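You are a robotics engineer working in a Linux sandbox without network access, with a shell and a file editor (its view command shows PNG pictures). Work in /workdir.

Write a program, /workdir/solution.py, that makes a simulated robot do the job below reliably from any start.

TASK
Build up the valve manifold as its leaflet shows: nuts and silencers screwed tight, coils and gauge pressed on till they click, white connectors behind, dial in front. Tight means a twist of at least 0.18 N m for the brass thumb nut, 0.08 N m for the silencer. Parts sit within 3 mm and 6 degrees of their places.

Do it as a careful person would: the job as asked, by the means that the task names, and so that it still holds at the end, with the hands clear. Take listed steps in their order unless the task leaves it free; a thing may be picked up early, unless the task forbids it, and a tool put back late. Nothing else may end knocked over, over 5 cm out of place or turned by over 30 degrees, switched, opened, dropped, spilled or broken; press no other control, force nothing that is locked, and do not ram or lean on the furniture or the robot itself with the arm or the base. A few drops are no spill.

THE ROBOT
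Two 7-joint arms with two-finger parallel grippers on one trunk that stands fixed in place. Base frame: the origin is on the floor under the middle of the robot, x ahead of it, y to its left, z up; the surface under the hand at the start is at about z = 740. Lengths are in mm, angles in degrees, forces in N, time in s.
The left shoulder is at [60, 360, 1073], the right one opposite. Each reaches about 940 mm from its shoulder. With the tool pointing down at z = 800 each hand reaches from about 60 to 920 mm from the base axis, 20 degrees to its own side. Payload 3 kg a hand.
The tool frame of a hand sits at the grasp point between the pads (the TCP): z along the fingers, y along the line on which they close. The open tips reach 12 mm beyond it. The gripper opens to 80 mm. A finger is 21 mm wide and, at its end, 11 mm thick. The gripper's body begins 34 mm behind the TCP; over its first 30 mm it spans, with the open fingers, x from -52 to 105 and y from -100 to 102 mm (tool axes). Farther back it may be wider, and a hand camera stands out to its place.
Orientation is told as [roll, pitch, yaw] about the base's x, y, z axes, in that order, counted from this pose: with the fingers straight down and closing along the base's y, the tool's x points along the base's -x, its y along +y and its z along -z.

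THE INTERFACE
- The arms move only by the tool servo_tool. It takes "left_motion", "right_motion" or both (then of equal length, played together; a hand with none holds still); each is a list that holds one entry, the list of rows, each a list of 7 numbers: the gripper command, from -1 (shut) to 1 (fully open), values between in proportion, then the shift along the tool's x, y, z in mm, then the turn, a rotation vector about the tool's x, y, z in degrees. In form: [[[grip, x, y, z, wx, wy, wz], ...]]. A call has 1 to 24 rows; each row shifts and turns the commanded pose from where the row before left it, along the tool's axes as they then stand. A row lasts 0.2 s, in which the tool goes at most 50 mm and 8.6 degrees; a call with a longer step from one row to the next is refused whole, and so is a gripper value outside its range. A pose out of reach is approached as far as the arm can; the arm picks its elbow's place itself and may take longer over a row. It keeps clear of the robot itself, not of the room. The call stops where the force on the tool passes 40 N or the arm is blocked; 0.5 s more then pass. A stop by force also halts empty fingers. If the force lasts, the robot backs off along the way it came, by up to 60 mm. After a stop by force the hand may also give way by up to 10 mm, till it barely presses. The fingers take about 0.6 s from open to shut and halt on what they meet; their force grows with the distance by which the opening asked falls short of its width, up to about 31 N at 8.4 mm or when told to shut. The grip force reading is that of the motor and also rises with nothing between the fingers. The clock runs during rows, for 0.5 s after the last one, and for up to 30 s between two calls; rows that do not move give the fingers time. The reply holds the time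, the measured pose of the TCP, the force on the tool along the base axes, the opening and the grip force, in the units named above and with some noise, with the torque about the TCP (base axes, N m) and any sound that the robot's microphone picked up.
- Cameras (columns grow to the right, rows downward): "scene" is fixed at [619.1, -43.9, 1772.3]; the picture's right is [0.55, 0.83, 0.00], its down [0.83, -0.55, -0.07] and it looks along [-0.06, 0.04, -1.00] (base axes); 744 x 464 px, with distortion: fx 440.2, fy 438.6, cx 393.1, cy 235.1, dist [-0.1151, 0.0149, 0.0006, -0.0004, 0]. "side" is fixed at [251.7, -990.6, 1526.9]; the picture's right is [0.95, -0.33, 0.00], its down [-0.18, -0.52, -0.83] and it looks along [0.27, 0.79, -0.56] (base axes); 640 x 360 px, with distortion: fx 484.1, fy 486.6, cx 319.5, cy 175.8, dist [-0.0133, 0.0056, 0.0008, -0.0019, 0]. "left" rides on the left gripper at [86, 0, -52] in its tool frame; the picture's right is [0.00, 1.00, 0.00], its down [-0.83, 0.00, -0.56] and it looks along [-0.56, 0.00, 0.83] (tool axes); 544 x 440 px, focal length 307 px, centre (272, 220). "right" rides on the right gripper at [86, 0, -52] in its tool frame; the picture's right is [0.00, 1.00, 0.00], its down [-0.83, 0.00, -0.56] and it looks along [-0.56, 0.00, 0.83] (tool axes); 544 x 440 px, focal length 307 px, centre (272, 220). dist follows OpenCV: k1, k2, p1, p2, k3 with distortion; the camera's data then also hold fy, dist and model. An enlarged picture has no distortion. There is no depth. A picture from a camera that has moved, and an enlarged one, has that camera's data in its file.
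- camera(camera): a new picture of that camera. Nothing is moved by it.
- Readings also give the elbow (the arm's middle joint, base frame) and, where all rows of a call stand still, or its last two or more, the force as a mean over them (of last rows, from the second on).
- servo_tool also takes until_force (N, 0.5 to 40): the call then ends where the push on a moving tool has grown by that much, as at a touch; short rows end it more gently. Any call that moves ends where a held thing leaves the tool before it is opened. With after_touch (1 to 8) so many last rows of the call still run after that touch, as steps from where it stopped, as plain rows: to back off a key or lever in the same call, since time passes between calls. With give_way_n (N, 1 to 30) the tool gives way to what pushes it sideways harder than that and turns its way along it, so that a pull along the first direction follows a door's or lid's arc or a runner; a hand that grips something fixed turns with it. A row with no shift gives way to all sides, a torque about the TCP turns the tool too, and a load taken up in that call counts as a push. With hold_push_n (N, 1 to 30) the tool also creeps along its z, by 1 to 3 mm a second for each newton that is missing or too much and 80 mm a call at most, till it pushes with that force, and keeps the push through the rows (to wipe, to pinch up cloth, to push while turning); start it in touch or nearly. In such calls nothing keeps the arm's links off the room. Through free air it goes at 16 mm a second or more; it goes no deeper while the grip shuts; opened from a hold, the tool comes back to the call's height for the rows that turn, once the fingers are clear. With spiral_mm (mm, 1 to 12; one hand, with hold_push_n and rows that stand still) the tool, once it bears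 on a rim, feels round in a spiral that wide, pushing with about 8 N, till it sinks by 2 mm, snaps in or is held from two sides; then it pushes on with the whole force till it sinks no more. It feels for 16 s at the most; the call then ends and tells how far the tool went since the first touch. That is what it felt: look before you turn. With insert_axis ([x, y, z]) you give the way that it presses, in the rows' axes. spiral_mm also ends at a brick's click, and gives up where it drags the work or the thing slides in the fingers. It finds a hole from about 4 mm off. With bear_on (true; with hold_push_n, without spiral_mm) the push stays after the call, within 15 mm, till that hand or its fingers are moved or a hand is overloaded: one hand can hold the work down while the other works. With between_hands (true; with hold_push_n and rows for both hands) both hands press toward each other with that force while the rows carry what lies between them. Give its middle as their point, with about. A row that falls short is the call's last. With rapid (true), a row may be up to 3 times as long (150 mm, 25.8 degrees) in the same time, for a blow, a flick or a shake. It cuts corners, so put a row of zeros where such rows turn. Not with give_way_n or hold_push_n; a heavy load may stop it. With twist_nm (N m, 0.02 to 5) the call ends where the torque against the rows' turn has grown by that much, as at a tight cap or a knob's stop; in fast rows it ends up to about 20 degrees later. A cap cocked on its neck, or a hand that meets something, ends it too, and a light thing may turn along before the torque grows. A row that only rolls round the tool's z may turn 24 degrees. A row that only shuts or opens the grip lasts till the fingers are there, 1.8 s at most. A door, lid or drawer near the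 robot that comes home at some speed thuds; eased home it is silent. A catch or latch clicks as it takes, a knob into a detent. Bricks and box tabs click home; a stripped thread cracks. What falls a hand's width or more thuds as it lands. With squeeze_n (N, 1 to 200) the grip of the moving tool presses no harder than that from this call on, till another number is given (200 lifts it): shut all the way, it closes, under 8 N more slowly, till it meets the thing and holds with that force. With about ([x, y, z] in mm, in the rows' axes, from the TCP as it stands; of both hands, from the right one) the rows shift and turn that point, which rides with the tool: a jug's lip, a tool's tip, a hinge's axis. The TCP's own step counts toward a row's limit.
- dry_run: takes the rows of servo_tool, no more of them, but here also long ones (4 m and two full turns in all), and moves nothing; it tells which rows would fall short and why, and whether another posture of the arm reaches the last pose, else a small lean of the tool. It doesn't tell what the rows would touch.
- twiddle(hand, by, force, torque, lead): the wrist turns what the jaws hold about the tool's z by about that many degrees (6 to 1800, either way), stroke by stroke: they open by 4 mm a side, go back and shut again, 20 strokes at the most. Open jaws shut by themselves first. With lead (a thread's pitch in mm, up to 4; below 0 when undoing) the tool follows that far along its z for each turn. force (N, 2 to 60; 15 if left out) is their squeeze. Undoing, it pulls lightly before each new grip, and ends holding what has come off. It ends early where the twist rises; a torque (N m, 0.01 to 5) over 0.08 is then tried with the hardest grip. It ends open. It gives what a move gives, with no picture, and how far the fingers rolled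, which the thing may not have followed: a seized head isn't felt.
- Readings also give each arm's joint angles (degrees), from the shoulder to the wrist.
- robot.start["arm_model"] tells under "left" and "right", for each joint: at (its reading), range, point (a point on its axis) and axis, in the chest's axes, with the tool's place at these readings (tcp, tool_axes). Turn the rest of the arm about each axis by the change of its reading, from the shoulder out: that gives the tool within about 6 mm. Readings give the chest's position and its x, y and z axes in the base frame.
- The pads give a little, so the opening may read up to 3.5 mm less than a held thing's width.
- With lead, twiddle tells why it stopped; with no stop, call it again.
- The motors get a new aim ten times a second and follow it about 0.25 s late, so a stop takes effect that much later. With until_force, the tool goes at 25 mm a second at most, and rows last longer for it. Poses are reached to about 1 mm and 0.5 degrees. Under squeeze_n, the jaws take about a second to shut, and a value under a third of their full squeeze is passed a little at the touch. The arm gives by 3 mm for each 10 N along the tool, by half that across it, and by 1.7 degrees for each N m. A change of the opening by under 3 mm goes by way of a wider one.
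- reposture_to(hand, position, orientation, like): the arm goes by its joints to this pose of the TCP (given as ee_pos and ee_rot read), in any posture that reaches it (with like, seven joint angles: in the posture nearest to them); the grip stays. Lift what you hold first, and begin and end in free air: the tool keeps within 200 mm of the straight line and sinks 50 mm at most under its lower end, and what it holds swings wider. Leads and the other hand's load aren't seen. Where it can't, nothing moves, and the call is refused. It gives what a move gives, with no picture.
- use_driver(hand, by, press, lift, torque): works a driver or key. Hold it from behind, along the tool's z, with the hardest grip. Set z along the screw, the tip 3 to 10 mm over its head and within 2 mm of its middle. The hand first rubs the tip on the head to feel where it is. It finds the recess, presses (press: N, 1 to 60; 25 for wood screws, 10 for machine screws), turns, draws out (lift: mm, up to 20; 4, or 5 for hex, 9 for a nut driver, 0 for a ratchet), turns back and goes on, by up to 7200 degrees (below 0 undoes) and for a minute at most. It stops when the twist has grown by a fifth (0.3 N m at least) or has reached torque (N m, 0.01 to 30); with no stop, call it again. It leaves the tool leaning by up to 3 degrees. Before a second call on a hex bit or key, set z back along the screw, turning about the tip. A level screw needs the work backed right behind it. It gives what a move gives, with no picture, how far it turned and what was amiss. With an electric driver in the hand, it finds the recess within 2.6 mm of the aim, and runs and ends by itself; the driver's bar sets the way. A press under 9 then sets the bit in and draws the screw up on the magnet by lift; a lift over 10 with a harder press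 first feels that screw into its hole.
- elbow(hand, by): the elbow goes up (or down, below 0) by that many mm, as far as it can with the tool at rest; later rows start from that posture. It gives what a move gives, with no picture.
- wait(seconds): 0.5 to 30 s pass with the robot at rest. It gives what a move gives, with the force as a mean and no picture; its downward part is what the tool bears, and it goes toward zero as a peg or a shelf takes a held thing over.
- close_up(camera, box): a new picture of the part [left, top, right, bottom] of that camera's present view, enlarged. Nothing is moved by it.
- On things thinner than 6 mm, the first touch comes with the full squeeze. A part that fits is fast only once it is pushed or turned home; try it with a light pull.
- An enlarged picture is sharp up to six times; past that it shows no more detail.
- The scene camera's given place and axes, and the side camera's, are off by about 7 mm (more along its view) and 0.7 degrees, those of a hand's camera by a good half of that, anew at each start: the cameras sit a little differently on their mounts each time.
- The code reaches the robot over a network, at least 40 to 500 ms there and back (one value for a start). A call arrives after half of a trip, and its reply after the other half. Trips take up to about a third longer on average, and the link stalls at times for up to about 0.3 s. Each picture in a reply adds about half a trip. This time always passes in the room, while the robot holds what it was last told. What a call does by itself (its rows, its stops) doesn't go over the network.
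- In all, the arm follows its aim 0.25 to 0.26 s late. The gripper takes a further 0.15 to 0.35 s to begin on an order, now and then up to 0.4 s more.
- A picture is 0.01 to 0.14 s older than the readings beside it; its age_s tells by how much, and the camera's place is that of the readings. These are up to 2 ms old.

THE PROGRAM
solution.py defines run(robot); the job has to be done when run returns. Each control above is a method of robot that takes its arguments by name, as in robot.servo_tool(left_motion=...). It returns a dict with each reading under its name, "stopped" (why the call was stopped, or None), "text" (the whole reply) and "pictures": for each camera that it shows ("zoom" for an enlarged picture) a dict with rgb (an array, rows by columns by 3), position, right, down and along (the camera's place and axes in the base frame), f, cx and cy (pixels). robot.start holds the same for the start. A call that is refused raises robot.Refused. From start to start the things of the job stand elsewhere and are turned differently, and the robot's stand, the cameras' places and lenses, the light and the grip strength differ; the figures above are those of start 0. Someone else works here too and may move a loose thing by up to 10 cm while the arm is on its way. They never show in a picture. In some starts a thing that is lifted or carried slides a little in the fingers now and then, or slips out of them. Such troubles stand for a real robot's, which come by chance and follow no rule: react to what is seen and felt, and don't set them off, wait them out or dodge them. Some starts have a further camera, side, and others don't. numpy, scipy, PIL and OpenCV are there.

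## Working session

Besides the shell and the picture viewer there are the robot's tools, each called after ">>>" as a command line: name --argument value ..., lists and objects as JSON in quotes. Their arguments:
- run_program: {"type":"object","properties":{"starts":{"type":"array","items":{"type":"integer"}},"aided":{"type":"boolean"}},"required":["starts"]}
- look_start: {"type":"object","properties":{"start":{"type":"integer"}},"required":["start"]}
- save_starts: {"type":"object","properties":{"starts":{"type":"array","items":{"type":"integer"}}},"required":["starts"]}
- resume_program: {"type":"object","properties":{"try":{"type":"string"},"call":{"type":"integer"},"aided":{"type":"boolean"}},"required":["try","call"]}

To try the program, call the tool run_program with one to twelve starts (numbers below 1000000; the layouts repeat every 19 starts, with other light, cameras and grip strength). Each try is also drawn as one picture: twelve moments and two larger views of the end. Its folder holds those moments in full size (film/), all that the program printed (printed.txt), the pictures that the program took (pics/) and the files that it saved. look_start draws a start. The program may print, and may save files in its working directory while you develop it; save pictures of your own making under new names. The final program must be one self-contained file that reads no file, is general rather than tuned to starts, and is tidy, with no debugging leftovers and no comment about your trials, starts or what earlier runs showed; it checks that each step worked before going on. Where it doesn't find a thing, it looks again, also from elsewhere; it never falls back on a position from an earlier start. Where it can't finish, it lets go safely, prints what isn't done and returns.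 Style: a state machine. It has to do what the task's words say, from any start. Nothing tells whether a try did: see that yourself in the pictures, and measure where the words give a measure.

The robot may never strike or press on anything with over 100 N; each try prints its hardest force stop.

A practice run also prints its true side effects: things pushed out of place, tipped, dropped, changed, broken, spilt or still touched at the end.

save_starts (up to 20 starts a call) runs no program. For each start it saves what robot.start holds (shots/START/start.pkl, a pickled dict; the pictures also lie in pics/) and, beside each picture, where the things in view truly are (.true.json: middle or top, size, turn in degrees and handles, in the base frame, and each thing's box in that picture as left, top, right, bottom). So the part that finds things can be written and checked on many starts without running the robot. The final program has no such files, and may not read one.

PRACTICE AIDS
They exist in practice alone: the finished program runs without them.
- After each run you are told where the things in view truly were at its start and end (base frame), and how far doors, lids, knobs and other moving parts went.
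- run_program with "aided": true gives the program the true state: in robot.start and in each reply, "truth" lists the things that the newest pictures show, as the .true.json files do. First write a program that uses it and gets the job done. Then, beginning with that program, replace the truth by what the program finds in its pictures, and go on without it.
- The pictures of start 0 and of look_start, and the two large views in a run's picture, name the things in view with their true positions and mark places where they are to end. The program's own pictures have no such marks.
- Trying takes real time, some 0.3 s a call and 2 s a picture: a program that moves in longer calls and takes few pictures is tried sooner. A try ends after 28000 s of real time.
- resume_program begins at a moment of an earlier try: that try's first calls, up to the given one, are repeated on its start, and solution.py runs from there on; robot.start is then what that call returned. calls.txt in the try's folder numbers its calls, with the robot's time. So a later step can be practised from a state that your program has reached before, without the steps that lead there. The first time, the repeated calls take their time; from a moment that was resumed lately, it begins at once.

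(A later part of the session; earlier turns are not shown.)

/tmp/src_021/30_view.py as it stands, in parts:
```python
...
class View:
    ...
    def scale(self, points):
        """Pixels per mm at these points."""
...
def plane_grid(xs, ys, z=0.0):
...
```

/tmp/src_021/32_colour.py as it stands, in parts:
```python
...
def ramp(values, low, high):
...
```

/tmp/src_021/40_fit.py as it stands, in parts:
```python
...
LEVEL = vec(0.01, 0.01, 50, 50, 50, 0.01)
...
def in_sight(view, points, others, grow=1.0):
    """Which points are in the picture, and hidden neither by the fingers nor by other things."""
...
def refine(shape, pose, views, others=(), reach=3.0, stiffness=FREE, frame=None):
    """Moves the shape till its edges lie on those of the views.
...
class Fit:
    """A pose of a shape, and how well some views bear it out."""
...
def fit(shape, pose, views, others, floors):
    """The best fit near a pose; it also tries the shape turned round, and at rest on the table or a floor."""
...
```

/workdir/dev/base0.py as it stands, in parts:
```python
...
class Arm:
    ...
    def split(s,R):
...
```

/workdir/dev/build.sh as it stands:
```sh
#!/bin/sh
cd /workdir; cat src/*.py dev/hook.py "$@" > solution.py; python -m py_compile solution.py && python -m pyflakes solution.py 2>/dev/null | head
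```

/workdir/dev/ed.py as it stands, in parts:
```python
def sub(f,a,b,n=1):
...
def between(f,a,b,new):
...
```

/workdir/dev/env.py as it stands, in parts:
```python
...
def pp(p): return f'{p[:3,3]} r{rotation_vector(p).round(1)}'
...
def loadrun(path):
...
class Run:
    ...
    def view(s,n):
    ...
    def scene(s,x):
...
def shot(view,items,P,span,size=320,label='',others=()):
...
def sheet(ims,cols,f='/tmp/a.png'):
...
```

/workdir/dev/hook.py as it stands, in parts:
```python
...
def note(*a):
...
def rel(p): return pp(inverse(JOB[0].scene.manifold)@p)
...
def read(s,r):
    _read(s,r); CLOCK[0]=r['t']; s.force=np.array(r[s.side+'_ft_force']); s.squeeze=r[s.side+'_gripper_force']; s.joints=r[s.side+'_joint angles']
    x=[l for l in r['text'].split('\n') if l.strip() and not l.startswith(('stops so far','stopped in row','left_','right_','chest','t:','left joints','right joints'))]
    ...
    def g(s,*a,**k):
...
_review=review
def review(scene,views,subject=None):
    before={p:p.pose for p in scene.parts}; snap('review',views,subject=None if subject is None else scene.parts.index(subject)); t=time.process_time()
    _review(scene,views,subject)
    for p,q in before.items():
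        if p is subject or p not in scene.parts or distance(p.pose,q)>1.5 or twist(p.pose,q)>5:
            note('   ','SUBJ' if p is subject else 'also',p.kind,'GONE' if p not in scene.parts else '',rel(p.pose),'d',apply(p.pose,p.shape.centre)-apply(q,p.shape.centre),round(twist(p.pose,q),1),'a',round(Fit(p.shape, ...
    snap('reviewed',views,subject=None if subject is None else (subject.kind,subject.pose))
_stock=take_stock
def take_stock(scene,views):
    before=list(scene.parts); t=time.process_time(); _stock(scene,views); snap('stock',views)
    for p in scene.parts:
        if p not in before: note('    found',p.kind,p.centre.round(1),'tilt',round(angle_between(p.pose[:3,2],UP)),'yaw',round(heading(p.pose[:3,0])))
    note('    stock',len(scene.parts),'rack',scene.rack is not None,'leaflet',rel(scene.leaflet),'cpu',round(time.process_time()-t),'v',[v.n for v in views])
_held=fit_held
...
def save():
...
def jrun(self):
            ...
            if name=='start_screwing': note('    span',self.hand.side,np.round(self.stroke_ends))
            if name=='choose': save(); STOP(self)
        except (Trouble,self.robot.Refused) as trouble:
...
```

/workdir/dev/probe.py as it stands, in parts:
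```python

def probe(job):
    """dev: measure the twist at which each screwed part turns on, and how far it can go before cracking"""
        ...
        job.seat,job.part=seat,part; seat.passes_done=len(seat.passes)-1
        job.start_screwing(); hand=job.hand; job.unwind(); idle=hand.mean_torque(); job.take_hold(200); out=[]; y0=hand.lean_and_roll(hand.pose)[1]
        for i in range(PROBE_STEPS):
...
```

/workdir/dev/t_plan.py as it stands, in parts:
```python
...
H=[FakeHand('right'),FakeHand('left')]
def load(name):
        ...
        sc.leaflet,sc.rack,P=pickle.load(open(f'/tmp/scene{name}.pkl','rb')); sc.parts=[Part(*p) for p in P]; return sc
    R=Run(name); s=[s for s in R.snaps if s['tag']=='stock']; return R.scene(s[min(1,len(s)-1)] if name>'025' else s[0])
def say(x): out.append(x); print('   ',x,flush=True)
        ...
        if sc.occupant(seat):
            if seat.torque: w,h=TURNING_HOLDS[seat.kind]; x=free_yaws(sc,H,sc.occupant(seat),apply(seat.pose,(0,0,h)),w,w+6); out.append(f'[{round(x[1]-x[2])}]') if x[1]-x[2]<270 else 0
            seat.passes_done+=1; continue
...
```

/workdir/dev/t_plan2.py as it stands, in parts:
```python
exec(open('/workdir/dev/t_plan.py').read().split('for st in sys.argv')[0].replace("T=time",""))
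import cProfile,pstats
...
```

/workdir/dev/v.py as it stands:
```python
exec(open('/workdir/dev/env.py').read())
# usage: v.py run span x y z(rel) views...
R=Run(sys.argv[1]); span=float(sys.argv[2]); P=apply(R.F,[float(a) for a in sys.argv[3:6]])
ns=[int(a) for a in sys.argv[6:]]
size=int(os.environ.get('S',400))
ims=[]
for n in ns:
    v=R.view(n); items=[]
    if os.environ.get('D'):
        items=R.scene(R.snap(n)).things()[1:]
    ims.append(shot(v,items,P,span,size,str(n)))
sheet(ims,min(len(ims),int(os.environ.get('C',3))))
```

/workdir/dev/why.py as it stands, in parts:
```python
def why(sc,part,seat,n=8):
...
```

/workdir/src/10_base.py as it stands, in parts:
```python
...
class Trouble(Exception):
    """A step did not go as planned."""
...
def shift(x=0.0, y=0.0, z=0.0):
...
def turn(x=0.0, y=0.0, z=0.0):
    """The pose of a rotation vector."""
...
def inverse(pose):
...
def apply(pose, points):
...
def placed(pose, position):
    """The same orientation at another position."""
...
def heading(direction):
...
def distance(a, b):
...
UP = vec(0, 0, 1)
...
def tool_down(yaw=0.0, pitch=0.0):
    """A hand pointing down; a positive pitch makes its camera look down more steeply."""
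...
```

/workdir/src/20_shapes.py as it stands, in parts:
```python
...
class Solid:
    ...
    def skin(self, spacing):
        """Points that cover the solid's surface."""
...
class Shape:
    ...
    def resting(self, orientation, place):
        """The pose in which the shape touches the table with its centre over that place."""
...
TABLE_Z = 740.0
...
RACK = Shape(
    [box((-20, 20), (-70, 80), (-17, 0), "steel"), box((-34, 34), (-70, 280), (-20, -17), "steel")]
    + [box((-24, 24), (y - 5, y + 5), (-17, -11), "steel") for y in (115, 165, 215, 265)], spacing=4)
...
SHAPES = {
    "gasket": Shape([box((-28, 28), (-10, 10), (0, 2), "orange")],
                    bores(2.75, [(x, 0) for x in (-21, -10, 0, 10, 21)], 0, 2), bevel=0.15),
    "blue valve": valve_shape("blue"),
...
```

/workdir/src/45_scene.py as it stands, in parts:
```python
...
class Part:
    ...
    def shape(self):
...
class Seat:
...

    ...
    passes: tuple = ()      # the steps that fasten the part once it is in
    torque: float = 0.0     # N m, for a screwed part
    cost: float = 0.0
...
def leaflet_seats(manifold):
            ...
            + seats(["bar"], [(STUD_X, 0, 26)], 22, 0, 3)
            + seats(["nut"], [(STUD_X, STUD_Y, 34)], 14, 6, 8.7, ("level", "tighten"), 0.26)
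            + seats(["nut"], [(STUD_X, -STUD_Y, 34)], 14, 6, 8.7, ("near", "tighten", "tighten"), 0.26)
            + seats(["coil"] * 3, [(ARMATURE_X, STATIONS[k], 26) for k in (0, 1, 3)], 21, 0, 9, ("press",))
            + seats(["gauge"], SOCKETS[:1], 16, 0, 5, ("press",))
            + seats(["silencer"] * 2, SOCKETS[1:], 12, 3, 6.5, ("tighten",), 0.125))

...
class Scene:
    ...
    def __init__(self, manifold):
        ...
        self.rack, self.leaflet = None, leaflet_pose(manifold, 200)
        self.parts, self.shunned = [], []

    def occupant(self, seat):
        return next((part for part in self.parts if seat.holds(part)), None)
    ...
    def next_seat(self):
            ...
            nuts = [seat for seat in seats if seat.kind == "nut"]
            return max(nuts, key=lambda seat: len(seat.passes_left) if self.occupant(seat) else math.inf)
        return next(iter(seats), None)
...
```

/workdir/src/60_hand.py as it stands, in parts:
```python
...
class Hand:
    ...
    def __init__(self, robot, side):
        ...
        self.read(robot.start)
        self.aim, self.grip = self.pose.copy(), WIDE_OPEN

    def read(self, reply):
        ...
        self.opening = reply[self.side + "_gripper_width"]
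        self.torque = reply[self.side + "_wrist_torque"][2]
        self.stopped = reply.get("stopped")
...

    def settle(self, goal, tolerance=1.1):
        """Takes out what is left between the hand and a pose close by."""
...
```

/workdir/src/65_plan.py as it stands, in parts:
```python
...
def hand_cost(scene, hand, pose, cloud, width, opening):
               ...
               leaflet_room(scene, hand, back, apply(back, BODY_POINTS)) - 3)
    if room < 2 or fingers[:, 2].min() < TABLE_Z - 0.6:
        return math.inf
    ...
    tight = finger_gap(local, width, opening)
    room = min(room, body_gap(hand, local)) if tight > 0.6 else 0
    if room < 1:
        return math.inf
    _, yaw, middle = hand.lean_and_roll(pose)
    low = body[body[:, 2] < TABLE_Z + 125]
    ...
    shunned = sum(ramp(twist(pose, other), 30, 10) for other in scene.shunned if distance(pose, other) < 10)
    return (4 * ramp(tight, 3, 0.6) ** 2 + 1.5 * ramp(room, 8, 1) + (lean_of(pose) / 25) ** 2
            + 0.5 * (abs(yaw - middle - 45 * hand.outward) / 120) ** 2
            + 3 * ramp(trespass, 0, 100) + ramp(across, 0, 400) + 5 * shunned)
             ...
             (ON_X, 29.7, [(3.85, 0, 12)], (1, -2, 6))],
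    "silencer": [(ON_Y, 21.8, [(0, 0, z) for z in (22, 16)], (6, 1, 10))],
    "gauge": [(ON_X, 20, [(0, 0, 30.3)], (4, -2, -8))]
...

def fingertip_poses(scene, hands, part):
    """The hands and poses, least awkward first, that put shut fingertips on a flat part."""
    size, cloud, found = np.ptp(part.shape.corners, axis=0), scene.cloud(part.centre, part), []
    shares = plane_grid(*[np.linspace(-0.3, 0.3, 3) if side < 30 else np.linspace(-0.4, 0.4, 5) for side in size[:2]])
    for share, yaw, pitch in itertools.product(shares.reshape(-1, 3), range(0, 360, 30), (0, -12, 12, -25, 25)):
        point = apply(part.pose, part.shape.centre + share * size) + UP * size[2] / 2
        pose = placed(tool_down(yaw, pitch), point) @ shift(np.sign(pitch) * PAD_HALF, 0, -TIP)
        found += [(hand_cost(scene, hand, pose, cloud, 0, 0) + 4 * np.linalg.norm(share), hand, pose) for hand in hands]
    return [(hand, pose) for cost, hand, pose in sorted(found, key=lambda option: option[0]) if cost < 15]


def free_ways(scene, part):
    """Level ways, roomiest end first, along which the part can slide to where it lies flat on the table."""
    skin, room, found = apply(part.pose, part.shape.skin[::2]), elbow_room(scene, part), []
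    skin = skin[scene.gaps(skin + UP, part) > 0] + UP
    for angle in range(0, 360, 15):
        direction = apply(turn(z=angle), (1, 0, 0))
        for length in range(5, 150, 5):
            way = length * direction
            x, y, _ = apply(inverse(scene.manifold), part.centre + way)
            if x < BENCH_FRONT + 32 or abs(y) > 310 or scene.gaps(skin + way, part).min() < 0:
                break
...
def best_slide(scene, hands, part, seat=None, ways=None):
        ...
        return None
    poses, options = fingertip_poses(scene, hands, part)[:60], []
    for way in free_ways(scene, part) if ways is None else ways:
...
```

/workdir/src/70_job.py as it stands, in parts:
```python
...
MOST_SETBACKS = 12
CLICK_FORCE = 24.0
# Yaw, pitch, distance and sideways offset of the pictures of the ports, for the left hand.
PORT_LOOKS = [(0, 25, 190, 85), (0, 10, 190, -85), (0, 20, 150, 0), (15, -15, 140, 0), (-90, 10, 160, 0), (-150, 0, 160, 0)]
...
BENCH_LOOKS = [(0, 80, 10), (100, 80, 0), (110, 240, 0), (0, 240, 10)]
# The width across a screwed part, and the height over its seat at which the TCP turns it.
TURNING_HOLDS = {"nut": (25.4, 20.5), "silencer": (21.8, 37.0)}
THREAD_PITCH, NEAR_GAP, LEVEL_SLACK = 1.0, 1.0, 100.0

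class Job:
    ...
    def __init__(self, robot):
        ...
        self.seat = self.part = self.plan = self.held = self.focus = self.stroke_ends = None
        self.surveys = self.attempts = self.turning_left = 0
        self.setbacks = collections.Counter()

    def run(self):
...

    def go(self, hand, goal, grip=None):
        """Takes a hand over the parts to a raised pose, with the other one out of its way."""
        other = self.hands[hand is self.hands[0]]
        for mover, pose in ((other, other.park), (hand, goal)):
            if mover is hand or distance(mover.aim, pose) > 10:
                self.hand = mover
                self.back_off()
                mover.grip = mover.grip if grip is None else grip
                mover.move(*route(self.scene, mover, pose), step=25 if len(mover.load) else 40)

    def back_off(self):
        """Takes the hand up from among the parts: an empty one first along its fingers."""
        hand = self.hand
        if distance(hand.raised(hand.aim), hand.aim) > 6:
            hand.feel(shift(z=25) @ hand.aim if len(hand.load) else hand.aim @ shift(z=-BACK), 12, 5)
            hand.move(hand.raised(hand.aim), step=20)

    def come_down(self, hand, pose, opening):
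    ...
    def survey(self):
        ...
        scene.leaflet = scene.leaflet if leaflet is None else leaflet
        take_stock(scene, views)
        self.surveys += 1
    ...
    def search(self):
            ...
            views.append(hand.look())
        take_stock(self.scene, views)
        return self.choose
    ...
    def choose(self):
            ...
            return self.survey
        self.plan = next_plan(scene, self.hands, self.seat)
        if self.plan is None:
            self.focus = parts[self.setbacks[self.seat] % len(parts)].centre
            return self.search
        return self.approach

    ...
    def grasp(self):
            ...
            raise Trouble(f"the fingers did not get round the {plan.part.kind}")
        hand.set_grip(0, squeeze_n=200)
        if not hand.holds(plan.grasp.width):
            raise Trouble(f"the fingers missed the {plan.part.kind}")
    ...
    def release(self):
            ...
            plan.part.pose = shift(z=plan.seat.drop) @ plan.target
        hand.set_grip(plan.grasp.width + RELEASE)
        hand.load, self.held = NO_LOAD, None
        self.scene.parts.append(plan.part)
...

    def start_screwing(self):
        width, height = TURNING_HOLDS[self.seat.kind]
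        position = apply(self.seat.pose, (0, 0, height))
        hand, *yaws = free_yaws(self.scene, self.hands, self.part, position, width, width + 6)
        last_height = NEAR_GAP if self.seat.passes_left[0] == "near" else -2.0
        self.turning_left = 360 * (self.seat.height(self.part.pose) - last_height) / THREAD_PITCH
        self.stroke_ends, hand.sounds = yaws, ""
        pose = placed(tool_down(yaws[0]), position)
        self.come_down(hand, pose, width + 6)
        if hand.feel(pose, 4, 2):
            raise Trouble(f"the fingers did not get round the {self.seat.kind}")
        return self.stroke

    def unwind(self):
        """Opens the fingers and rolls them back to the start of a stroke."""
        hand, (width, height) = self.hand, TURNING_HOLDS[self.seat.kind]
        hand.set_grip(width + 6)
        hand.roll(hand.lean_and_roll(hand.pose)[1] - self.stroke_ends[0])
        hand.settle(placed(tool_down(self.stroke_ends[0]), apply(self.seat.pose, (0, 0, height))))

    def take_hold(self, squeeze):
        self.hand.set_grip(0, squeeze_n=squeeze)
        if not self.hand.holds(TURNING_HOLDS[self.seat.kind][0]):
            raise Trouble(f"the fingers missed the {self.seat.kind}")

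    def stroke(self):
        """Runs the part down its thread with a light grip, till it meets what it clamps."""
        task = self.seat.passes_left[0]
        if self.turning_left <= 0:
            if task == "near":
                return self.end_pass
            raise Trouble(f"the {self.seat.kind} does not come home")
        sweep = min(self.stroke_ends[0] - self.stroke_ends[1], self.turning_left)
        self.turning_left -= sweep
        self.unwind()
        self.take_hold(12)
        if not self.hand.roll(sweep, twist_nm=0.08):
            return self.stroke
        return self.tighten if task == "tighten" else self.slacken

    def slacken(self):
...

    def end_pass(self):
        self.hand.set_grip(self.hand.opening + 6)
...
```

View /tmp/a.png

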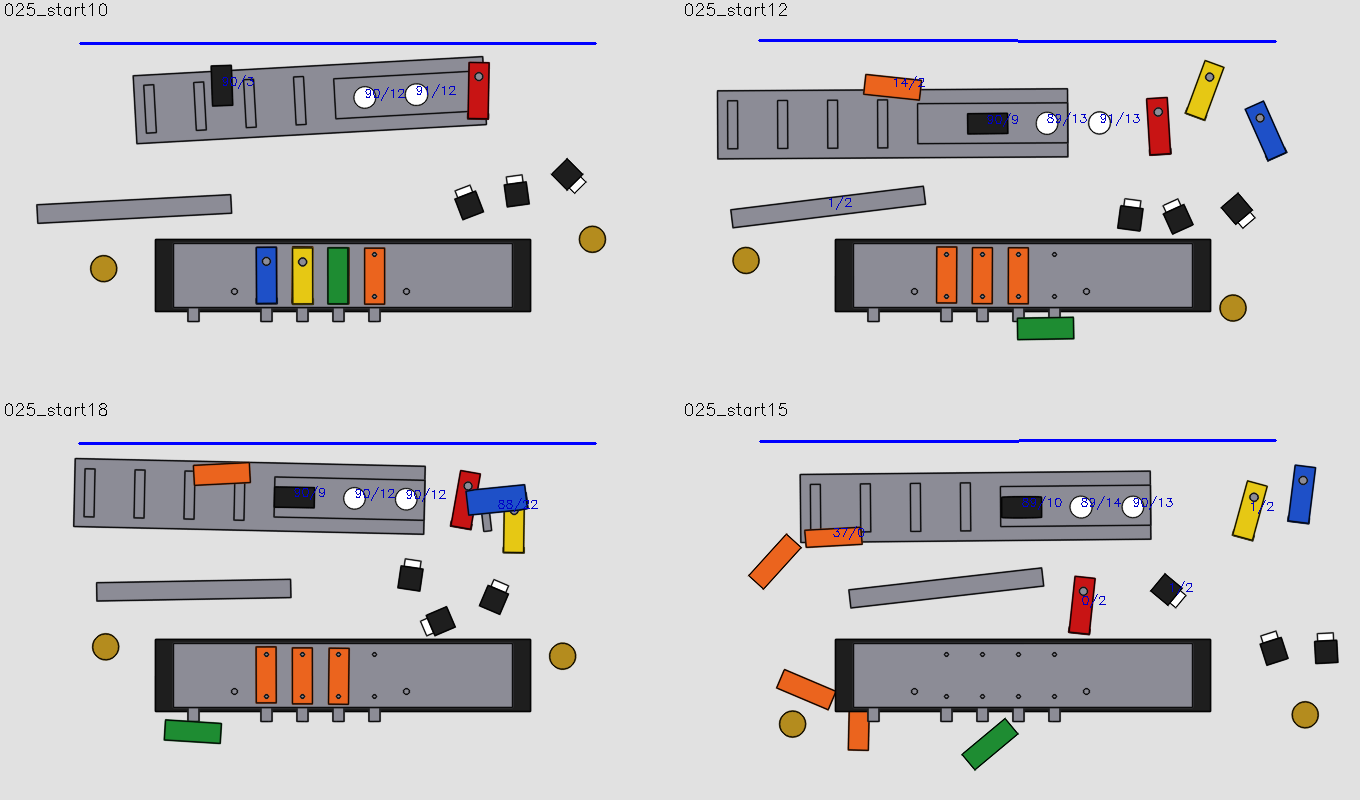

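```bash
cd /workdir; export OMP_NUM_THREADS=1; grep 'blue valve' runs/025_start18/log.txt | tr -s ' ' | cut -c1-170 | head -8; cat > /tmp/g.py <<'E'
exec(open('/workdir/dev/env.py').read())
for name in ('025_start10','025_start12','025_start18','025_start4'):
  R=Run(name); s=[s for s in R.snaps if s['tag']=='stock'][0]; sc=R.scene(s); views=[R.view(n) for n in s['views']]
  print(name,pp(inverse(R.F)@sc.rack),[apply(inverse(sc.rack),p.pose[:3,3]).round(1) for p in sc.parts if p.kind in('gauge','silencer')])
  others=[t for t in sc.things() if t[0] is not RACK]; t=time.time()
  print(' '.join(f'{dy}:{Fit(RACK,sc.rack@shift(0,dy),views,others).agreement:.2f}' for dy in range(-60,61,2)),time.time()-t)
E
python /tmp/g.py
```

```text
 85.6 found blue valve [ 794.2 -245.1 761. ] tilt 0 yaw -3
 128.9 also blue valve GONE [ 185.55 -244.74 -32.86] r[ 0. -0. -3.3] d [ 1.04 1.83 -0.04] 0.7 a 0.24 v [21, 22, 23]
 469.0 found blue valve [ 776.5 -175.9 784.4] tilt 88 yaw 96
025_start10 [181.03 -94.22 -12.62] r[ 0.1 -0.1  3.1] [array([-0.5, -2. ,  0. ]), array([-0.5, 50.4,  0.4])]
-60:0.26 -58:0.25 -56:0.25 -54:0.26 -52:0.27 -50:0.30 -48:0.27 -46:0.27 -44:0.27 -42:0.28 -40:0.28 -38:0.28 -36:0.27 -34:0.27 -32:0.28 -30:0.28 -28:0.28 -26:0.28 -24:0.28 -22:0.28 -20:0.28 -18:0.28 -16:0.28 -14:0.29 -12:0.30 -10:0.30 -8:0.30 -6:0.30 -4:0.31 -2:0.33 0:0.36 2:0.33 4:0.31 6:0.31 8:0.32 10:0.32 12:0.32 14:0.31 16:0.31 18:0.31 20:0.31 22:0.31 24:0.31 26:0.31 28:0.31 30:0.32 32:0.32 34:0.33 36:0.33 38:0.34 40:0.35 42:0.34 44:0.35 46:0.36 48:0.38 50:0.44 52:0.39 54:0.36 56:0.36 58:0.35 60:0.35 15.464802980422974
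025_start12 [152.26   2.78 -12.77] r[-0.  -0.   0.3] [array([-1.4, 10.6,  1.2]), array([ -1.1, -49.8,   0.7]), array([  -0.7, -101.3,    1.4])]
-60:0.31 -58:0.29 -56:0.31 -54:0.31 -52:0.34 -50:0.37 -48:0.35 -46:0.33 -44:0.31 -42:0.31 -40:0.31 -38:0.31 -36:0.30 -34:0.29 -32:0.29 -30:0.29 -28:0.28 -26:0.28 -24:0.29 -22:0.27 -20:0.28 -18:0.27 -16:0.28 -14:0.28 -12:0.28 -10:0.29 -8:0.28 -6:0.28 -4:0.28 -2:0.29 0:0.31 2:0.30 4:0.28 6:0.27 8:0.27 10:0.28 12:0.28 14:0.27 16:0.26 18:0.26 20:0.26 22:0.26 24:0.26 26:0.26 28:0.25 30:0.25 32:0.25 34:0.25 36:0.25 38:0.25 40:0.26 42:0.24 44:0.25 46:0.24 48:0.25 50:0.26 52:0.26 54:0.25 56:0.24 58:0.24 60:0.24 15.489368915557861
025_start18 [176.72 -34.02 -12.98] r[ 0.1 -0.1 -1.3] [array([ 0.1, 59.9,  1.2]), array([0. , 0.2, 0. ]), array([  0.1, -52.1,   0.3])]
-60:0.29 -58:0.29 -56:0.29 -54:0.30 -52:0.32 -50:0.35 -48:0.33 -46:0.31 -44:0.31 -42:0.31 -40:0.32 -38:0.31 -36:0.30 -34:0.30 -32:0.30 -30:0.30 -28:0.30 -26:0.30 -24:0.30 -22:0.29 -20:0.31 -18:0.30 -16:0.32 -14:0.32 -12:0.33 -10:0.34 -8:0.33 -6:0.34 -4:0.35 -2:0.37 0:0.43 2:0.37 4:0.35 6:0.34 8:0.34 10:0.34 12:0.34 14:0.32 16:0.32 18:0.30 20:0.31 22:0.31 24:0.30 26:0.30 28:0.30 30:0.30 32:0.30 34:0.30 36:0.31 38:0.31 40:0.32 42:0.30 44:0.31 46:0.30 48:0.32 50:0.35 52:0.32 54:0.30 56:0.30 58:0.29 60:0.30 16.45044469833374
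025_start4 [171.44 -55.05 -12.57] r[ 0.1 -0.1 -1.8] [array([-0.9, 59.7,  2.1]), array([-1.1,  0.6,  2.1]), array([ -0.4, -51.7,   0. ])]
-60:0.23 -58:0.23 -56:0.23 -54:0.24 -52:0.26 -50:0.28 -48:0.26 -46:0.25 -44:0.24 -42:0.25 -40:0.25 -38:0.25 -36:0.24 -34:0.25 -32:0.24 -30:0.24 -28:0.24 -26:0.24 -24:0.24 -22:0.24 -20:0.25 -18:0.25 -16:0.26 -14:0.26 -12:0.28 -10:0.29 -8:0.27 -6:0.29 -4:0.29 -2:0.33 0:0.37 2:0.34 4:0.31 6:0.29 8:0.30 10:0.30 12:0.28 14:0.28 16:0.27 18:0.27 20:0.26 22:0.26 24:0.26 26:0.26 28:0.25 30:0.25 32:0.25 34:0.25 36:0.25 38:0.26 40:0.27 42:0.25 44:0.25 46:0.26 48:0.27 50:0.30 52:0.28 54:0.25 56:0.25 58:0.25 60:0.25 15.825069189071655
```

```bash
cd /workdir; export OMP_NUM_THREADS=1; grep -h 'GONE' runs/025_*/log.txt | tr -s ' ' | cut -c1-150 | head -30;  python dev/v.py 025_start18 170 180 -210 -20 21 22 23
```

```text
 247.0 also gasket GONE [104.33 17.15 -29.81] r[ 106.8 -144.5 -0.7] d [ 0.88 -0.32 -0.15] 180.0 a 0.01 v [31, 32, 33]
 543.4 also gasket GONE [195.92 106.57 -26.68] r[13.1 16.3 82.1] d [ 2.45 -0.56 1.38] 3.4 a 0.19 v [47, 48, 49]
 369.2 also gasket GONE [ 17.39 236.24 -34.8 ] r[ 1. 1.1 -114. ] d [ 0.69 -3.29 -2.94] 2.0 a 0.03 v [40, 41, 42]
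 950.8 also bar GONE [ 12.07 -293.1 -34.15] r[-4.8 4.6 89.8] d [ 2.27 -2.94 -1.98] 6.0 a 0.13 v [74, 75, 76]
 128.9 also blue valve GONE [ 185.55 -244.74 -32.86] r[ 0. -0. -3.3] d [ 1.04 1.83 -0.04] 0.7 a 0.24 v [21, 22, 23]
 922.1 also nut GONE [ -38.97 -253.66 -32.65] r[ -0. 0. 157.7] d [-0.57 -0.04 -0.05] 90.0 a 0.01 v [81, 82, 83]
 204.5 also gasket GONE [-27.34 232.48 -28.7 ] r[-179.7 -0.7 0.4] d [0.58 0.44 1.45] 179.7 a 0.02 v [24, 25, 26]
```

View /tmp/a.png

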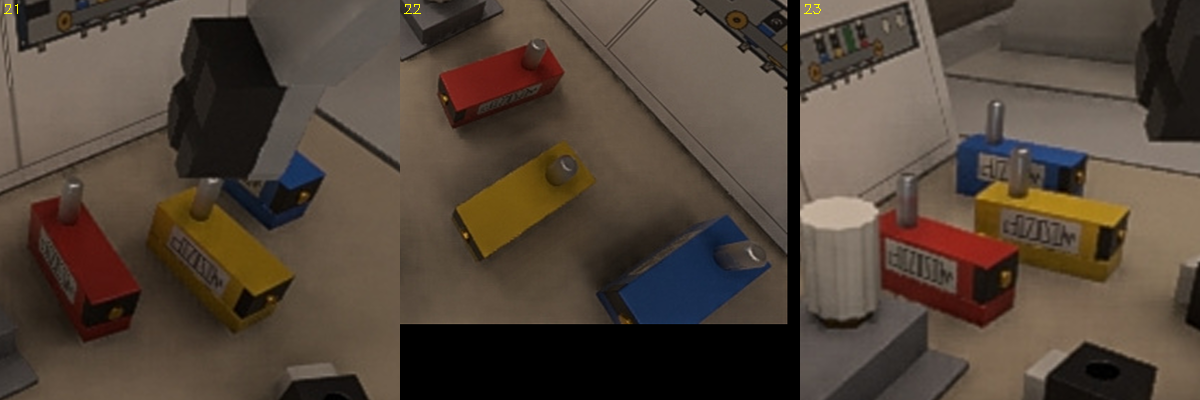

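```bash
cd /workdir; export OMP_NUM_THREADS=1; cat > /tmp/g.py <<'E'
exec(open('/workdir/dev/env.py').read())
R=Run('025_start10'); sc=R.scene(R.snaps[-1]); g=[p for p in sc.parts if p.kind=='gauge'][0]; print(pp(inverse(R.F)@g.pose))
vs=sorted([R.view(n) for n in range(13,60)],key=lambda v:-v.scale(g.centre)*in_sight(v,apply(g.pose,g.shape.skin[::9]),()).mean()**3)
ims=[shot(v,[(g.shape,g.pose)] if i==1 else [],g.centre,130,330) for i,v in enumerate(vs[:4])]
for st,kind in (('5','silencer'),('1','silencer')):
    d=loadrun(f'/workdir/runs/008_start{st}/data.pkl'); l,r,P=pickle.load(open(f'/tmp/scene{st}.pkl','rb'))
    k,p=min([x for x in P if x[0]==kind],key=lambda x:x[1][2,2]); c=apply(p,SHAPES[k].centre); print(st,pp(inverse(d['frame'])@p),d['frame'][:3,3],pp(inverse(d['frame'])@l),pp(inverse(d['frame'])@r))
    vs=sorted(d['survey']+d['close'],key=lambda v:-v.scale(c)*in_sight(v,apply(p,SHAPES[k].skin[::9]),()).mean()**3)
    ims+=[shot(v,[(SHAPES[k],p)] if i==1 else [],c,150,330) for i,v in enumerate(vs[:2])]
sheet(ims,4)
E
python /tmp/g.py; sed -n '500,503p' runs/025_start9/calls.txt | cut -c1-200
```

```text
[189.43  98.56 -16.94] r[ 0.7  0.5 92. ]
5 [ 214.91 -121.04  -22.65] r[ -18.7 -117.2  119.1] [610.04 -98.15 772.53] [236.   0. -32.] r[-0. 18.  0.] [170.02 -46.16 -12.6 ] r[ 0.1 -0.   0. ]
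1 [ 168.09 -129.95  -22.55] r[  7.5 -28.5  49.7] [609.76   2.06 772.17] [220.   0. -32.] r[-0. 18. -0.] [169.92 -46.79 -12.22] r[ 0.1 -0.  -0.1]
500 1321.3 s servo_tool
501 1323.3 s servo_tool
502 1327.1 s servo_tool
503 1328.3 s servo_tool
```

View /tmp/a.png

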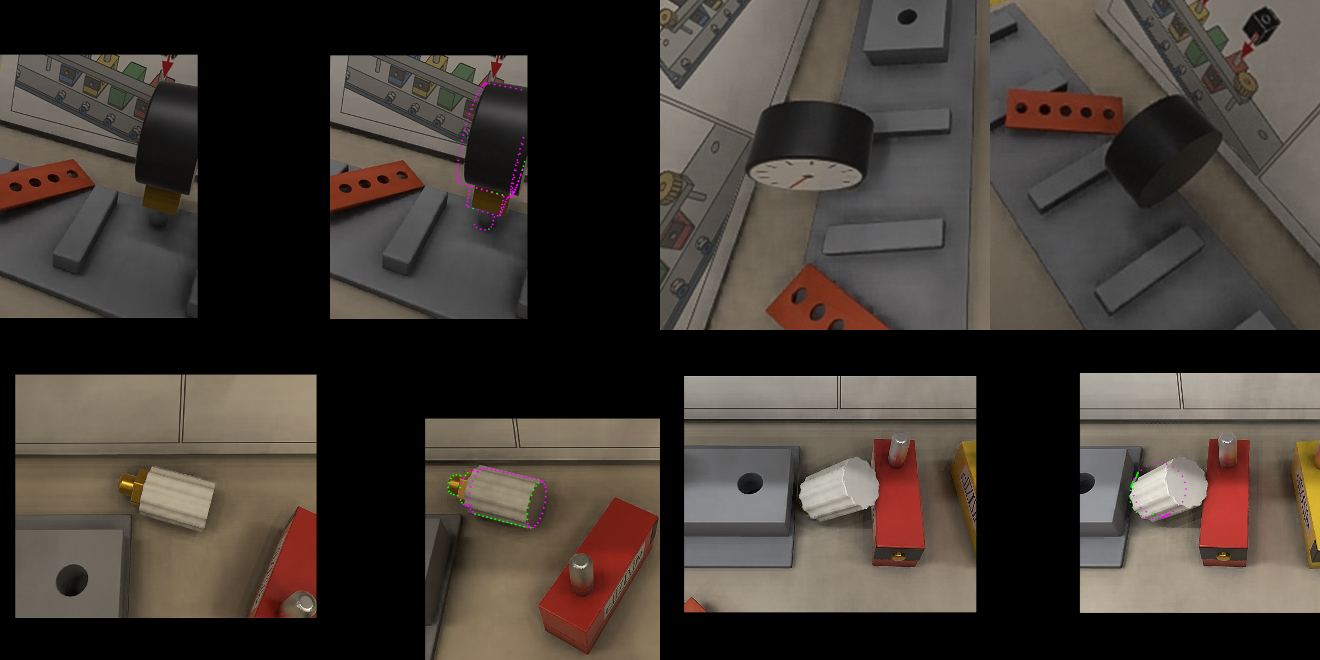

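```bash
cd /workdir; export OMP_NUM_THREADS=1; rm -rf /tmp/src_025; cp -r src /tmp/src_025; python - <<'E'
exec(open('dev/ed.py').read())
# rack, review, weak parts
between('50_find.py','def review(',None,'''def find_rack(scene, views):
    """The rack's pose, or None; its ribs repeat, so a fit is tried at each of their steps."""
    for pose in find(scene, RACK, views):
        level = RACK.resting(turn(z=heading(pose[:3, 0])), apply(pose, RACK.centre))
        poses = [refine(RACK, level @ shift(y=y), views, scene.things(), 3.0, LEVEL) for y in range(-100, 101, 50)]
        return max(poses, key=lambda pose: Fit(RACK, pose, views, scene.things()).agreement)
    return None


def review(scene, views, subject=None):
    """Corrects the poses of the parts that the views show well, and forgets those that are gone.

    Returns the parts that the views bear out only weakly.
    """
    loose, doubtful = scene.loose(), []
    for part in sorted(scene.parts, key=lambda part: part is not subject):
        shape, others = part.shape, scene.things(part)
        skin = apply(part.pose, shape.skin[::7])
        showing = [view for view in views if part is subject or in_sight(view, skin, others).mean() > 0.7]
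        if len(showing) < 2:
            continue
        is_settled = part is not subject and part not in loose
        if is_settled and Fit(shape, part.pose, showing, others).agreement > 0.6 * shape.least_agreement:
            continue
        result = fit(shape, part.pose, showing, others, scene.floors(shape, part.pose))
        certainty = result.agreement / shape.least_agreement
        if certainty < (0.8 if part is subject else 0.55):
            scene.parts.remove(part)
            continue
        if certainty > 0.8:
            part.pose = result.pose
        if certainty < 1.2 and not is_settled:
            doubtful.append(part)
    return doubtful


def take_stock(scene, views, is_whole):
    """Brings the scene up to date with the views, and adds the missing things that they show.

    With views of the whole bench, the rack and the doubtful parts are sought afresh.
    """
    doubtful = review(scene, views)
    for kind in ("blue valve", "yellow valve", "red valve", "block", "gasket", "nut", "coil", "gauge", "silencer", "bar"):
        if kind == "coil" and is_whole:
            known, scene.rack = scene.rack, None
            rack = find_rack(scene, views)
            scene.rack = known if rack is None else rack
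        doubted = [part for part in doubtful if part.kind == kind and is_whole]
        scene.parts = [part for part in scene.parts if part not in doubted]
        missing = sum(seat.kind == kind for seat in scene.seats) - sum(part.kind == kind for part in scene.parts)
        guesses = scene.stands(SHAPES[kind]) + [part.pose for part in doubted]
        for pose in itertools.islice(find(scene, SHAPES[kind], views, guesses), missing):
            scene.parts.append(Part(kind, pose))
''')
sub('70_job.py','take_stock(scene, views)','take_stock(scene, views, True)')
sub('70_job.py','take_stock(self.scene, views)','take_stock(self.scene, views, False)')
sub('dev/hook.py','def take_stock(scene,views):','def take_stock(scene,views,whole):')
sub('dev/hook.py','_stock(scene,views); snap','_stock(scene,views,whole); snap')
sub('dev/hook.py','    _review(scene,views,subject)\n','    result=_review(scene,views,subject)\n')
sub('dev/hook.py',"else (subject.kind,subject.pose))\n","else (subject.kind,subject.pose))\n    return result\n")
sub('dev/hook.py',"'rack',scene.rack is not None,","'rack',scene.rack is not None and rel(scene.rack),")
sub('dev/hook.py',"            if name=='choose': save();","            if name=='choose': note('    joints',[np.round(h.joints).astype(int).tolist() for h in self.hands]); save();")
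# slack
sub('45_scene.py','''        self.parts, self.shunned = [], []
''','''        self.parts, self.shunned = [], []
        self.leeway = 0.0   # how far a hand may be planned into things, to be tried by feel
''')
sub('65_plan.py','''    if room < 2 or fingers[:, 2].min() < TABLE_Z - 0.6:''','''    if room < 2 - scene.leeway or fingers[:, 2].min() < TABLE_Z - 0.6:''')
sub('65_plan.py','''    room = min(room, body_gap(hand, local)) if tight > 0.6 else 0
    if room < 1:
        return math.inf
''','''    if tight < 0.6 - scene.leeway:
        return math.inf
    room = min(room, body_gap(hand, local))
    if room < 1 - scene.leeway:
        return math.inf
''')
sub('65_plan.py','''    return (4 * ramp(tight, 3, 0.6) ** 2 + 1.5 * ramp(room, 8, 1) + (lean_of(pose) / 25) ** 2
''','''    return (4 * ramp(tight, 3, 0.6) ** 2 + 1.5 * ramp(room, 8, 1) + max(0.6 - min(tight, room), 0)
            + (lean_of(pose) / 25) ** 2
''')
sub('65_plan.py','''    "silencer": [(ON_Y, 21.8, [(0, 0, z) for z in (22, 16)], (6, 1, 10))],''','''    "silencer": [(ON_Y, 21.8, [(0, 0, z) for z in (22, 16)], (6, 1, 10)), (turn(x=90), 42, [(0, 0, 13)], (9, 6))],''')
between('65_plan.py','def fingertip_poses','def free_ways','''def fingertip_poses(scene, hands, part):
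    """Some hands and poses, least awkward first, that put shut fingertips on a flat part."""
    size, cloud, found = np.ptp(part.shape.corners, axis=0), scene.cloud(part.centre, part), []
    shares = plane_grid(*[np.linspace(-0.3, 0.3, 3) if side < 30 else np.linspace(-0.4, 0.4, 5) for side in size[:2]])
    tips = np.array(list(itertools.product((-PAD_HALF, 0, PAD_HALF), (-THIN, 0, THIN), [TIP])))
    for lean in (0, 12, 25):
        for side, yaw in itertools.product(range(0, 360 if lean else 1, 45), range(0, 360, 30)):
            orientation = turn(*apply(turn(z=side), (lean, 0, 0))) @ tool_down(yaw)
            corners = apply(orientation, tips)
            lowest = corners[corners[:, 2] < corners[:, 2].min() + 0.1].mean(axis=0)
            for share, hand in itertools.product(shares.reshape(-1, 3), hands):
                point = apply(part.pose, part.shape.centre + share * size) + UP * size[2] / 2
                pose = placed(orientation, point - lowest)
                cost = hand_cost(scene, hand, pose, cloud, 0, 0) + 4 * np.linalg.norm(share)
                found += [(cost, hand, pose)] * bool(cost < 15)
        if len(found) > 60:
            break
    return [(hand, pose) for _, hand, pose in sorted(found, key=lambda option: option[0])[:60]]


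''')
sub('65_plan.py','fingertip_poses(scene, hands, part)[:60], []','fingertip_poses(scene, hands, part), []')
sub('70_job.py','''        self.plan = next_plan(scene, self.hands, self.seat)
        if self.plan is None:
            self.focus = parts[self.setbacks[self.seat] % len(parts)].centre
            return self.search
''','''        scene.leeway = min(1.5 * (self.dead_ends[self.seat] // 2), 4.5)
        self.plan = next_plan(scene, self.hands, self.seat)
        if self.plan is None:
            self.dead_ends[self.seat] += 1
            self.focus = parts[self.setbacks[self.seat] % len(parts)].centre
            return self.search if self.dead_ends[self.seat] % 2 else self.survey
''')
sub('70_job.py','''        self.surveys = self.attempts = self.turning_left = 0
        self.setbacks = collections.Counter()
''','''        self.surveys = self.attempts = self.turning_left = self.strain = 0
        self.setbacks, self.dead_ends = collections.Counter(), collections.Counter()
''')
# gentle closing and release
sub('70_job.py','''        hand.set_grip(0, squeeze_n=200)
        if not hand.holds(plan.grasp.width):''','''        for squeeze in (5, FULL_SQUEEZE):
            hand.set_grip(0, squeeze_n=squeeze)
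        if not hand.holds(plan.grasp.width):''')
sub('70_job.py','''        hand.set_grip(plan.grasp.width + RELEASE)
''','''        hand.play(hand.rows([shift(z=0.6) @ hand.aim]))
        hand.set_grip(plan.grasp.width + RELEASE)
''')
sub('70_job.py','CLICK_FORCE = 24.0\n','CLICK_FORCE, FULL_SQUEEZE = 24.0, 200\n')
# screwing
sub('45_scene.py','("level", "tighten"), 0.26)','("level", "tighten"), 0.18)')
sub('45_scene.py','("near", "tighten", "tighten"), 0.26)','("near", "tighten"), 0.18)')
sub('45_scene.py','("tighten",), 0.125))','("tighten",), 0.08))')
sub('45_scene.py','# N m, for a screwed part','# N m at which a screwed part counts as tight')
sub('45_scene.py','''            return max(nuts, key=lambda seat: len(seat.passes_left) if self.occupant(seat) else math.inf)''','''            return min(nuts, key=lambda seat: (bool(self.occupant(seat)), seat.passes_done, "near" not in seat.passes))''')
sub('70_job.py','''# The width across a screwed part, and the height over its seat at which the TCP turns it.
TURNING_HOLDS = {"nut": (25.4, 20.5), "silencer": (21.8, 37.0)}
''','''# The width across a screwed part, the height over its seat at which the TCP turns it, and the squeeze to tighten it.
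TurningHold = collections.namedtuple("TurningHold", "width height squeeze")
TURNING_HOLDS = {"nut": TurningHold(25.4, 20.5, FULL_SQUEEZE), "silencer": TurningHold(21.8, 37.0, 22)}
''')
between('70_job.py','    def start_screwing','    def end_pass','''    def start_screwing(self):
        width, height, _ = TURNING_HOLDS[self.seat.kind]
        position = apply(self.seat.pose, (0, 0, height))
        hand, *yaws = free_yaws(self.scene, self.hands, self.part, position, width, width + 6)
        last_height = NEAR_GAP if self.seat.passes_left[0] == "near" else -1.5
        self.turning_left = 360 * (self.seat.height(self.part.pose) - last_height) / THREAD_PITCH
        self.stroke_ends, self.strain, hand.sounds = yaws, 0, ""
        pose = placed(tool_down(yaws[0]), position)
        self.come_down(hand, pose, width + 6)
        if hand.feel(pose, 4, 2):
            raise Trouble(f"the fingers did not get round the {self.seat.kind}")
        return self.stroke

    def unwind(self):
        """Opens the fingers and rolls them back to the start of a stroke; returns the stroke's angle."""
        hand, hold = self.hand, TURNING_HOLDS[self.seat.kind]
        first, last = self.stroke_ends
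        hand.set_grip(hold.width + 6)
        hand.roll(hand.lean_and_roll(hand.pose)[1] - first)
        hand.settle(placed(tool_down(first), apply(self.seat.pose, (0, 0, hold.height))))
        return first - last

    def take_hold(self, squeeze):
        self.hand.set_grip(0, squeeze_n=squeeze)
        if not self.hand.holds(TURNING_HOLDS[self.seat.kind].width):
            raise Trouble(f"the fingers missed the {self.seat.kind}")

    def stroke(self):
        """Runs the part down its thread with a light grip, till it meets what it clamps."""
        if self.turning_left > 0:
            sweep = min(self.unwind(), self.turning_left)
            self.take_hold(12)
            if not self.hand.roll(sweep, twist_nm=0.08):
                self.turning_left -= sweep
                return self.stroke
        return {"near": self.end_pass, "level": self.slacken, "tighten": self.tighten}[self.seat.passes_left[0]]

    def slacken(self):
        """Turns a nut back a little, so that the other one can pull the bar level."""
        angle = min(self.unwind(), LEVEL_SLACK)
        self.hand.roll(angle)
        self.take_hold(FULL_SQUEEZE)
        self.hand.roll(-angle)
        return self.end_pass

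    def tighten(self):
        """Turns on in small steps with a firm grip, till the twists felt are well over what counts as tight."""
        hand, seat = self.hand, self.seat
        sweep, idle = self.unwind(), hand.mean_torque()
        self.take_hold(TURNING_HOLDS[seat.kind].squeeze)
        step = fine = 16 * seat.torque
        while sweep > step:
            hand.roll(step)
            if "crack" in hand.sounds:
                self.setbacks[seat] = MOST_SETBACKS
                raise Trouble(f"the thread of the {seat.kind} cracked")
            torque = hand.torque - idle
            self.strain += max(torque / seat.torque - 1.15, 0)
            if self.strain > 1.5:
                return self.end_pass
            sweep, self.turning_left = sweep - step, self.turning_left - step
            step = fine if torque > 0.6 * seat.torque else 3 * fine
        if self.turning_left < -400:
            raise Trouble(f"the {seat.kind} does not come tight")
        return self.stroke

''')
# posture
sub('60_hand.py','''        self.aim, self.grip = self.pose.copy(), WIDE_OPEN
''','''        self.aim, self.grip, self.first_joints = self.pose.copy(), WIDE_OPEN, self.joints
''')
sub('60_hand.py','''        self.torque = reply[''','''        self.joints = [float(angle) for angle in reply[self.side + "_joint angles"]]
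        self.torque = reply[''')
sub('60_hand.py','''    def settle(self''','''    def is_wound_up(self):
        """Whether the arm's free joints have crept toward their ends."""
        return max(abs(self.joints[0]), abs(self.joints[2])) > 115

    def reposture(self):
        """Takes the parked arm back to the posture that it began with."""
        self.read(self.robot.reposture_to(hand=self.side, position=self.park[:3, 3].tolist(),
                                          orientation=[0, 0, 0], like=self.first_joints))
        self.aim = self.pose.copy()

    def settle(self''')
between('70_job.py','    def go(','    def back_off','''    def go(self, hand, goal, grip=None):
        """Takes a hand over the parts to a raised pose, with the other one out of its way."""
        other = self.hands[hand is self.hands[0]]
        if distance(other.aim, other.park) > 10:
            self.travel(other, other.park, grip)
        if hand.is_wound_up() and not len(hand.load):
            self.travel(hand, hand.park, grip)
            hand.reposture()
        self.travel(hand, goal, grip)

    def travel(self, hand, goal, grip):
        self.hand = hand
        self.back_off()
        hand.grip = hand.grip if grip is None else grip
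        hand.move(*route(self.scene, hand, goal), step=25 if len(hand.load) else 40)

''')
sub('dev/t_plan.py','w,h=TURNING_HOLDS','w,h,_=TURNING_HOLDS')
sub('dev/t_plan.py',"    R=Run(name); s=[s for s in R.snaps if s['tag']=='stock']; return R.scene(s[min(1,len(s)-1)] if name>'025' else s[0])","""    R=Run(name); s=[s for s in R.snaps if s['tag']=='stock']; sc=R.scene(s[min(1,len(s)-1)] if name>'025' else s[0])
    if name in('025_start10','025_start12'): sc.rack=sc.rack@shift(y=50 if name[-1]=='0' else -50)
    if name=='025_start18': sc=R.scene(s[0])
    return sc""")
sub('dev/hook.py',"; s.joints=r[s.side+'_joint angles']","")
sub('dev/probe.py',"job.take_hold(200)","job.take_hold(TURNING_HOLDS[seat.kind].squeeze if i0 else 200)")
sub('dev/probe.py',"def probe(job):","def probe(job,i0=0):")
E
cat > dev/late.py <<'E'


_seats=leaflet_seats
_open=Scene.open_seats
Scene.open_seats=lambda s:[q for q in _open(s) if s.seats.index(q) in (0,4,11,14,15,16)]
E
dev/build.sh dev/late.py dev/probe.py; (timeout 560 python dev/t_plan.py 025_start18 025_start10 5 2>&1 | grep -v '^    ') & timeout 560 python dev/t_plan.py 025_start12 1 7 2>&1 | grep -v '^    '; wait
```

```text
025_start18 184s: SLIDE gasket [-41.  11.] lean 25 (24s) | gasket 8.6 w56/66 lean 29,30 (6s) | red valve 7.8 w20/30 lean 30,30 (9s) | ASIDE coil 2.2 w22/32 lean 0,0 (63s) | NO PLAN coil | [120]
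025_start10 41s: red valve 7.8 w20/30 lean 30,30 (6s) | MISSING gauge | [110]
5 100s: SLIDE gasket [14. 14.] lean 25 (16s) | gasket 10.5 w56/66 lean 23,23 (3s) | [110] | ASIDE silencer 11.0 w42/52 lean 31,0 (28s) | silencer 7.4 w22/32 lean 45,45 (1s)
025_start12 206s: SLIDE gasket [-10.  39.] lean 0 (48s) | SLIDE gasket [21. 37.] lean 25 (34s) | ASIDE coil 2.6 w22/32 lean 1,0 (48s) | [110]
1 70s: red valve 14.5 w20/30 lean 45,45 (11s) | bar 8.0 w18/28 lean 15,15 (11s) | [120]
7 224s: SLIDE gasket [-20.   0.] lean 12 (75s) | SLIDE bar [18. 18.] lean 12 (94s) | [110]
```

```bash
cd /workdir; export OMP_NUM_THREADS=1; cat > /tmp/g2.py <<'E'
exec(open('/workdir/dev/t_plan.py').read().split('def say')[0]); exec(open('/workdir/dev/why.py').read())
sc=load('025_start18'); F=sc.manifold
for seat in sc.seats[:11]:
    sc.loose(seat.kind)[0].pose=seat.pose.copy(); seat.passes_done=len(seat.passes)
for k in (11,12,13):
    seat=sc.seats[k]; ps=[]
    for part in sc.loose('coil'):
        p=best_plan(sc,H,part,[seat],30); print(k,pp(inverse(F)@part.pose),p and (round(p.cost,1),p.hand.side,p.grasp.width,pp(p.grasp.pose))); ps.append((p.cost if p else 99,part))
        if not p: why(sc,part,seat,3)
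    far=sc.cloud(seat.pose[:3,3]); r=[]
    for g in grasps('coil'):
        P=seat.pose@g.pose
        if lean_of(P)<20 and g.opening-g.width>5:
            l=apply(inverse(P),far); r.append((min(finger_gap(l,g.width,g.width+RELEASE),body_gap(H[0],l)),finger_gap(l,g.width,g.width+RELEASE),body_gap(H[0],l),g.cost,g.width,pp(g.pose)))
    for w in (22,29.7): print('   best place',[ (np.round(x[1:5],1),x[5]) for x in sorted([x for x in r if x[4]==w],key=lambda x:-x[0])[:2]])
    min(ps,key=lambda x:x[0])[1].pose=seat.pose.copy(); seat.passes_done=1
E
python /tmp/g2.py
```

```text
11 [ 96.05 -89.92 -32.78] r[-0.  -0.  -9.1] (np.float64(1.6), 'right', 22, '[ 1.75  0.   25.27] r[  -0.  -172.5   -0. ]')
11 [  74.57 -173.35  -32.79] r[  0.   -0.  -24.2] (np.float64(0.3), 'right', 22, '[-0.  0. 19.] r[  0. 180.   0.]')
11 [  53.14 -120.12  -32.78] r[ -0.    0.  113.5] None
{'finger': -2.1} place 4.3 g 4.4 right 22 26 [-11.05   0.    31.14] r[  0. 150.   0.] 30
{'finger': -2.1} place 4.9 g 4.4 right 22 26 [-11.05   0.    31.14] r[173.9   0.   46.6] 30
{'finger': -2.2} place 1.5 g 3.4 right 22 26 [-8.77  0.   29.81] r[  0. 165.   0.] 15
   best place [(array([  7.1, 100. ,   0.3,  22. ]), '[ 1.75  0.   25.27] r[  -0.  -172.5   -0. ]'), (array([ 7.1, 44. ,  0.3, 22. ]), '[ 1.75  0.   25.27] r[-179.6   -0.    11.8]')]
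   best place [(array([ 7.1, 20. ,  1.1, 29.7]), '[ 3.85 -0.   23.  ] r[-127.3  127.3    0. ]'), (array([ 7.1, 20. ,  1.1, 29.7]), '[ 3.85 -0.   23.  ] r[-127.3 -127.3   -0. ]')]
12 [ 96.05 -89.92 -32.78] r[-0.  -0.  -9.1] None
{} place inf g 1.0 right 22 32 [ 4.   0.  27.5] r[180.   0.   0.] 0
{} place inf g 2.0 right 22 26 [ 4.   0.  27.5] r[180.   0.   0.] 0
{} place inf g 1.2 right 22 32 [ 1.79  0.   28.77] r[179.6   0.   11.8] 8
12 [  53.14 -120.12  -32.78] r[ -0.    0.  113.5] None
{'finger': 2.1, 'body': -0.8} place inf g 3.3 right 29.7 39.7 [ 3.85 -8.45 26.64] r[-110.4 -110.4  -29.6] 30
{'body': -0.8} place inf g 4.3 right 29.7 33.7 [ 3.85 -8.45 26.64] r[-110.4 -110.4  -29.6] 30
{'finger': -1.7} place inf g 4.2 right 22 26 [-11.71   0.    30.6 ] r[  0.  157.5   0. ] 22
   best place [(array([ 0.4, 36.2,  2.2, 22. ]), '[ 8.77  0.   29.81] r[-178.5   -0.    23.5]'), (array([ 0.4, 96.1,  0.1, 22. ]), '[ 5.09  0.   20.27] r[  -0.  -172.5   -0. ]')]
   best place [(array([ 7.1, 24.3,  3.1, 29.7]), '[ 3.85  4.37 28.31] r[ 119.3 -119.3   15.7]'), (array([ 7.1, 24.3,  3.1, 29.7]), '[ 3.85  4.37 28.31] r[119.3 119.3 -15.7]')]
13 [  53.14 -120.12  -32.78] r[ -0.    0.  113.5] None
{'finger': -2.1} place 4.1 g 4.4 right 22 26 [-11.05   0.    31.14] r[  0. 150.   0.] 30
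{'finger': -2.1} place 4.9 g 4.4 right 22 26 [-11.05   0.    31.14] r[173.9   0.   46.6] 30
{'finger': -2.2} place 1.4 g 3.4 right 22 26 [-8.77  0.   29.81] r[  0. 165.   0.] 15
   best place [(array([ 7.1, 20. ,  0.3, 22. ]), '[ 1.75  0.   25.27] r[-179.6   -0.    11.8]'), (array([ 7.1, 41.7,  0.6, 22. ]), '[ 3.83  0.   26.31] r[-178.5   -0.    23.5]')]
   best place [(array([ 7.1, 20. ,  1.1, 29.7]), '[ 3.85 -0.   23.  ] r[-127.3  127.3    0. ]'), (array([ 7.1, 20. ,  1.8, 29.7]), '[ 3.85 -0.   26.  ] r[-127.3  127.3    0. ]')]
```

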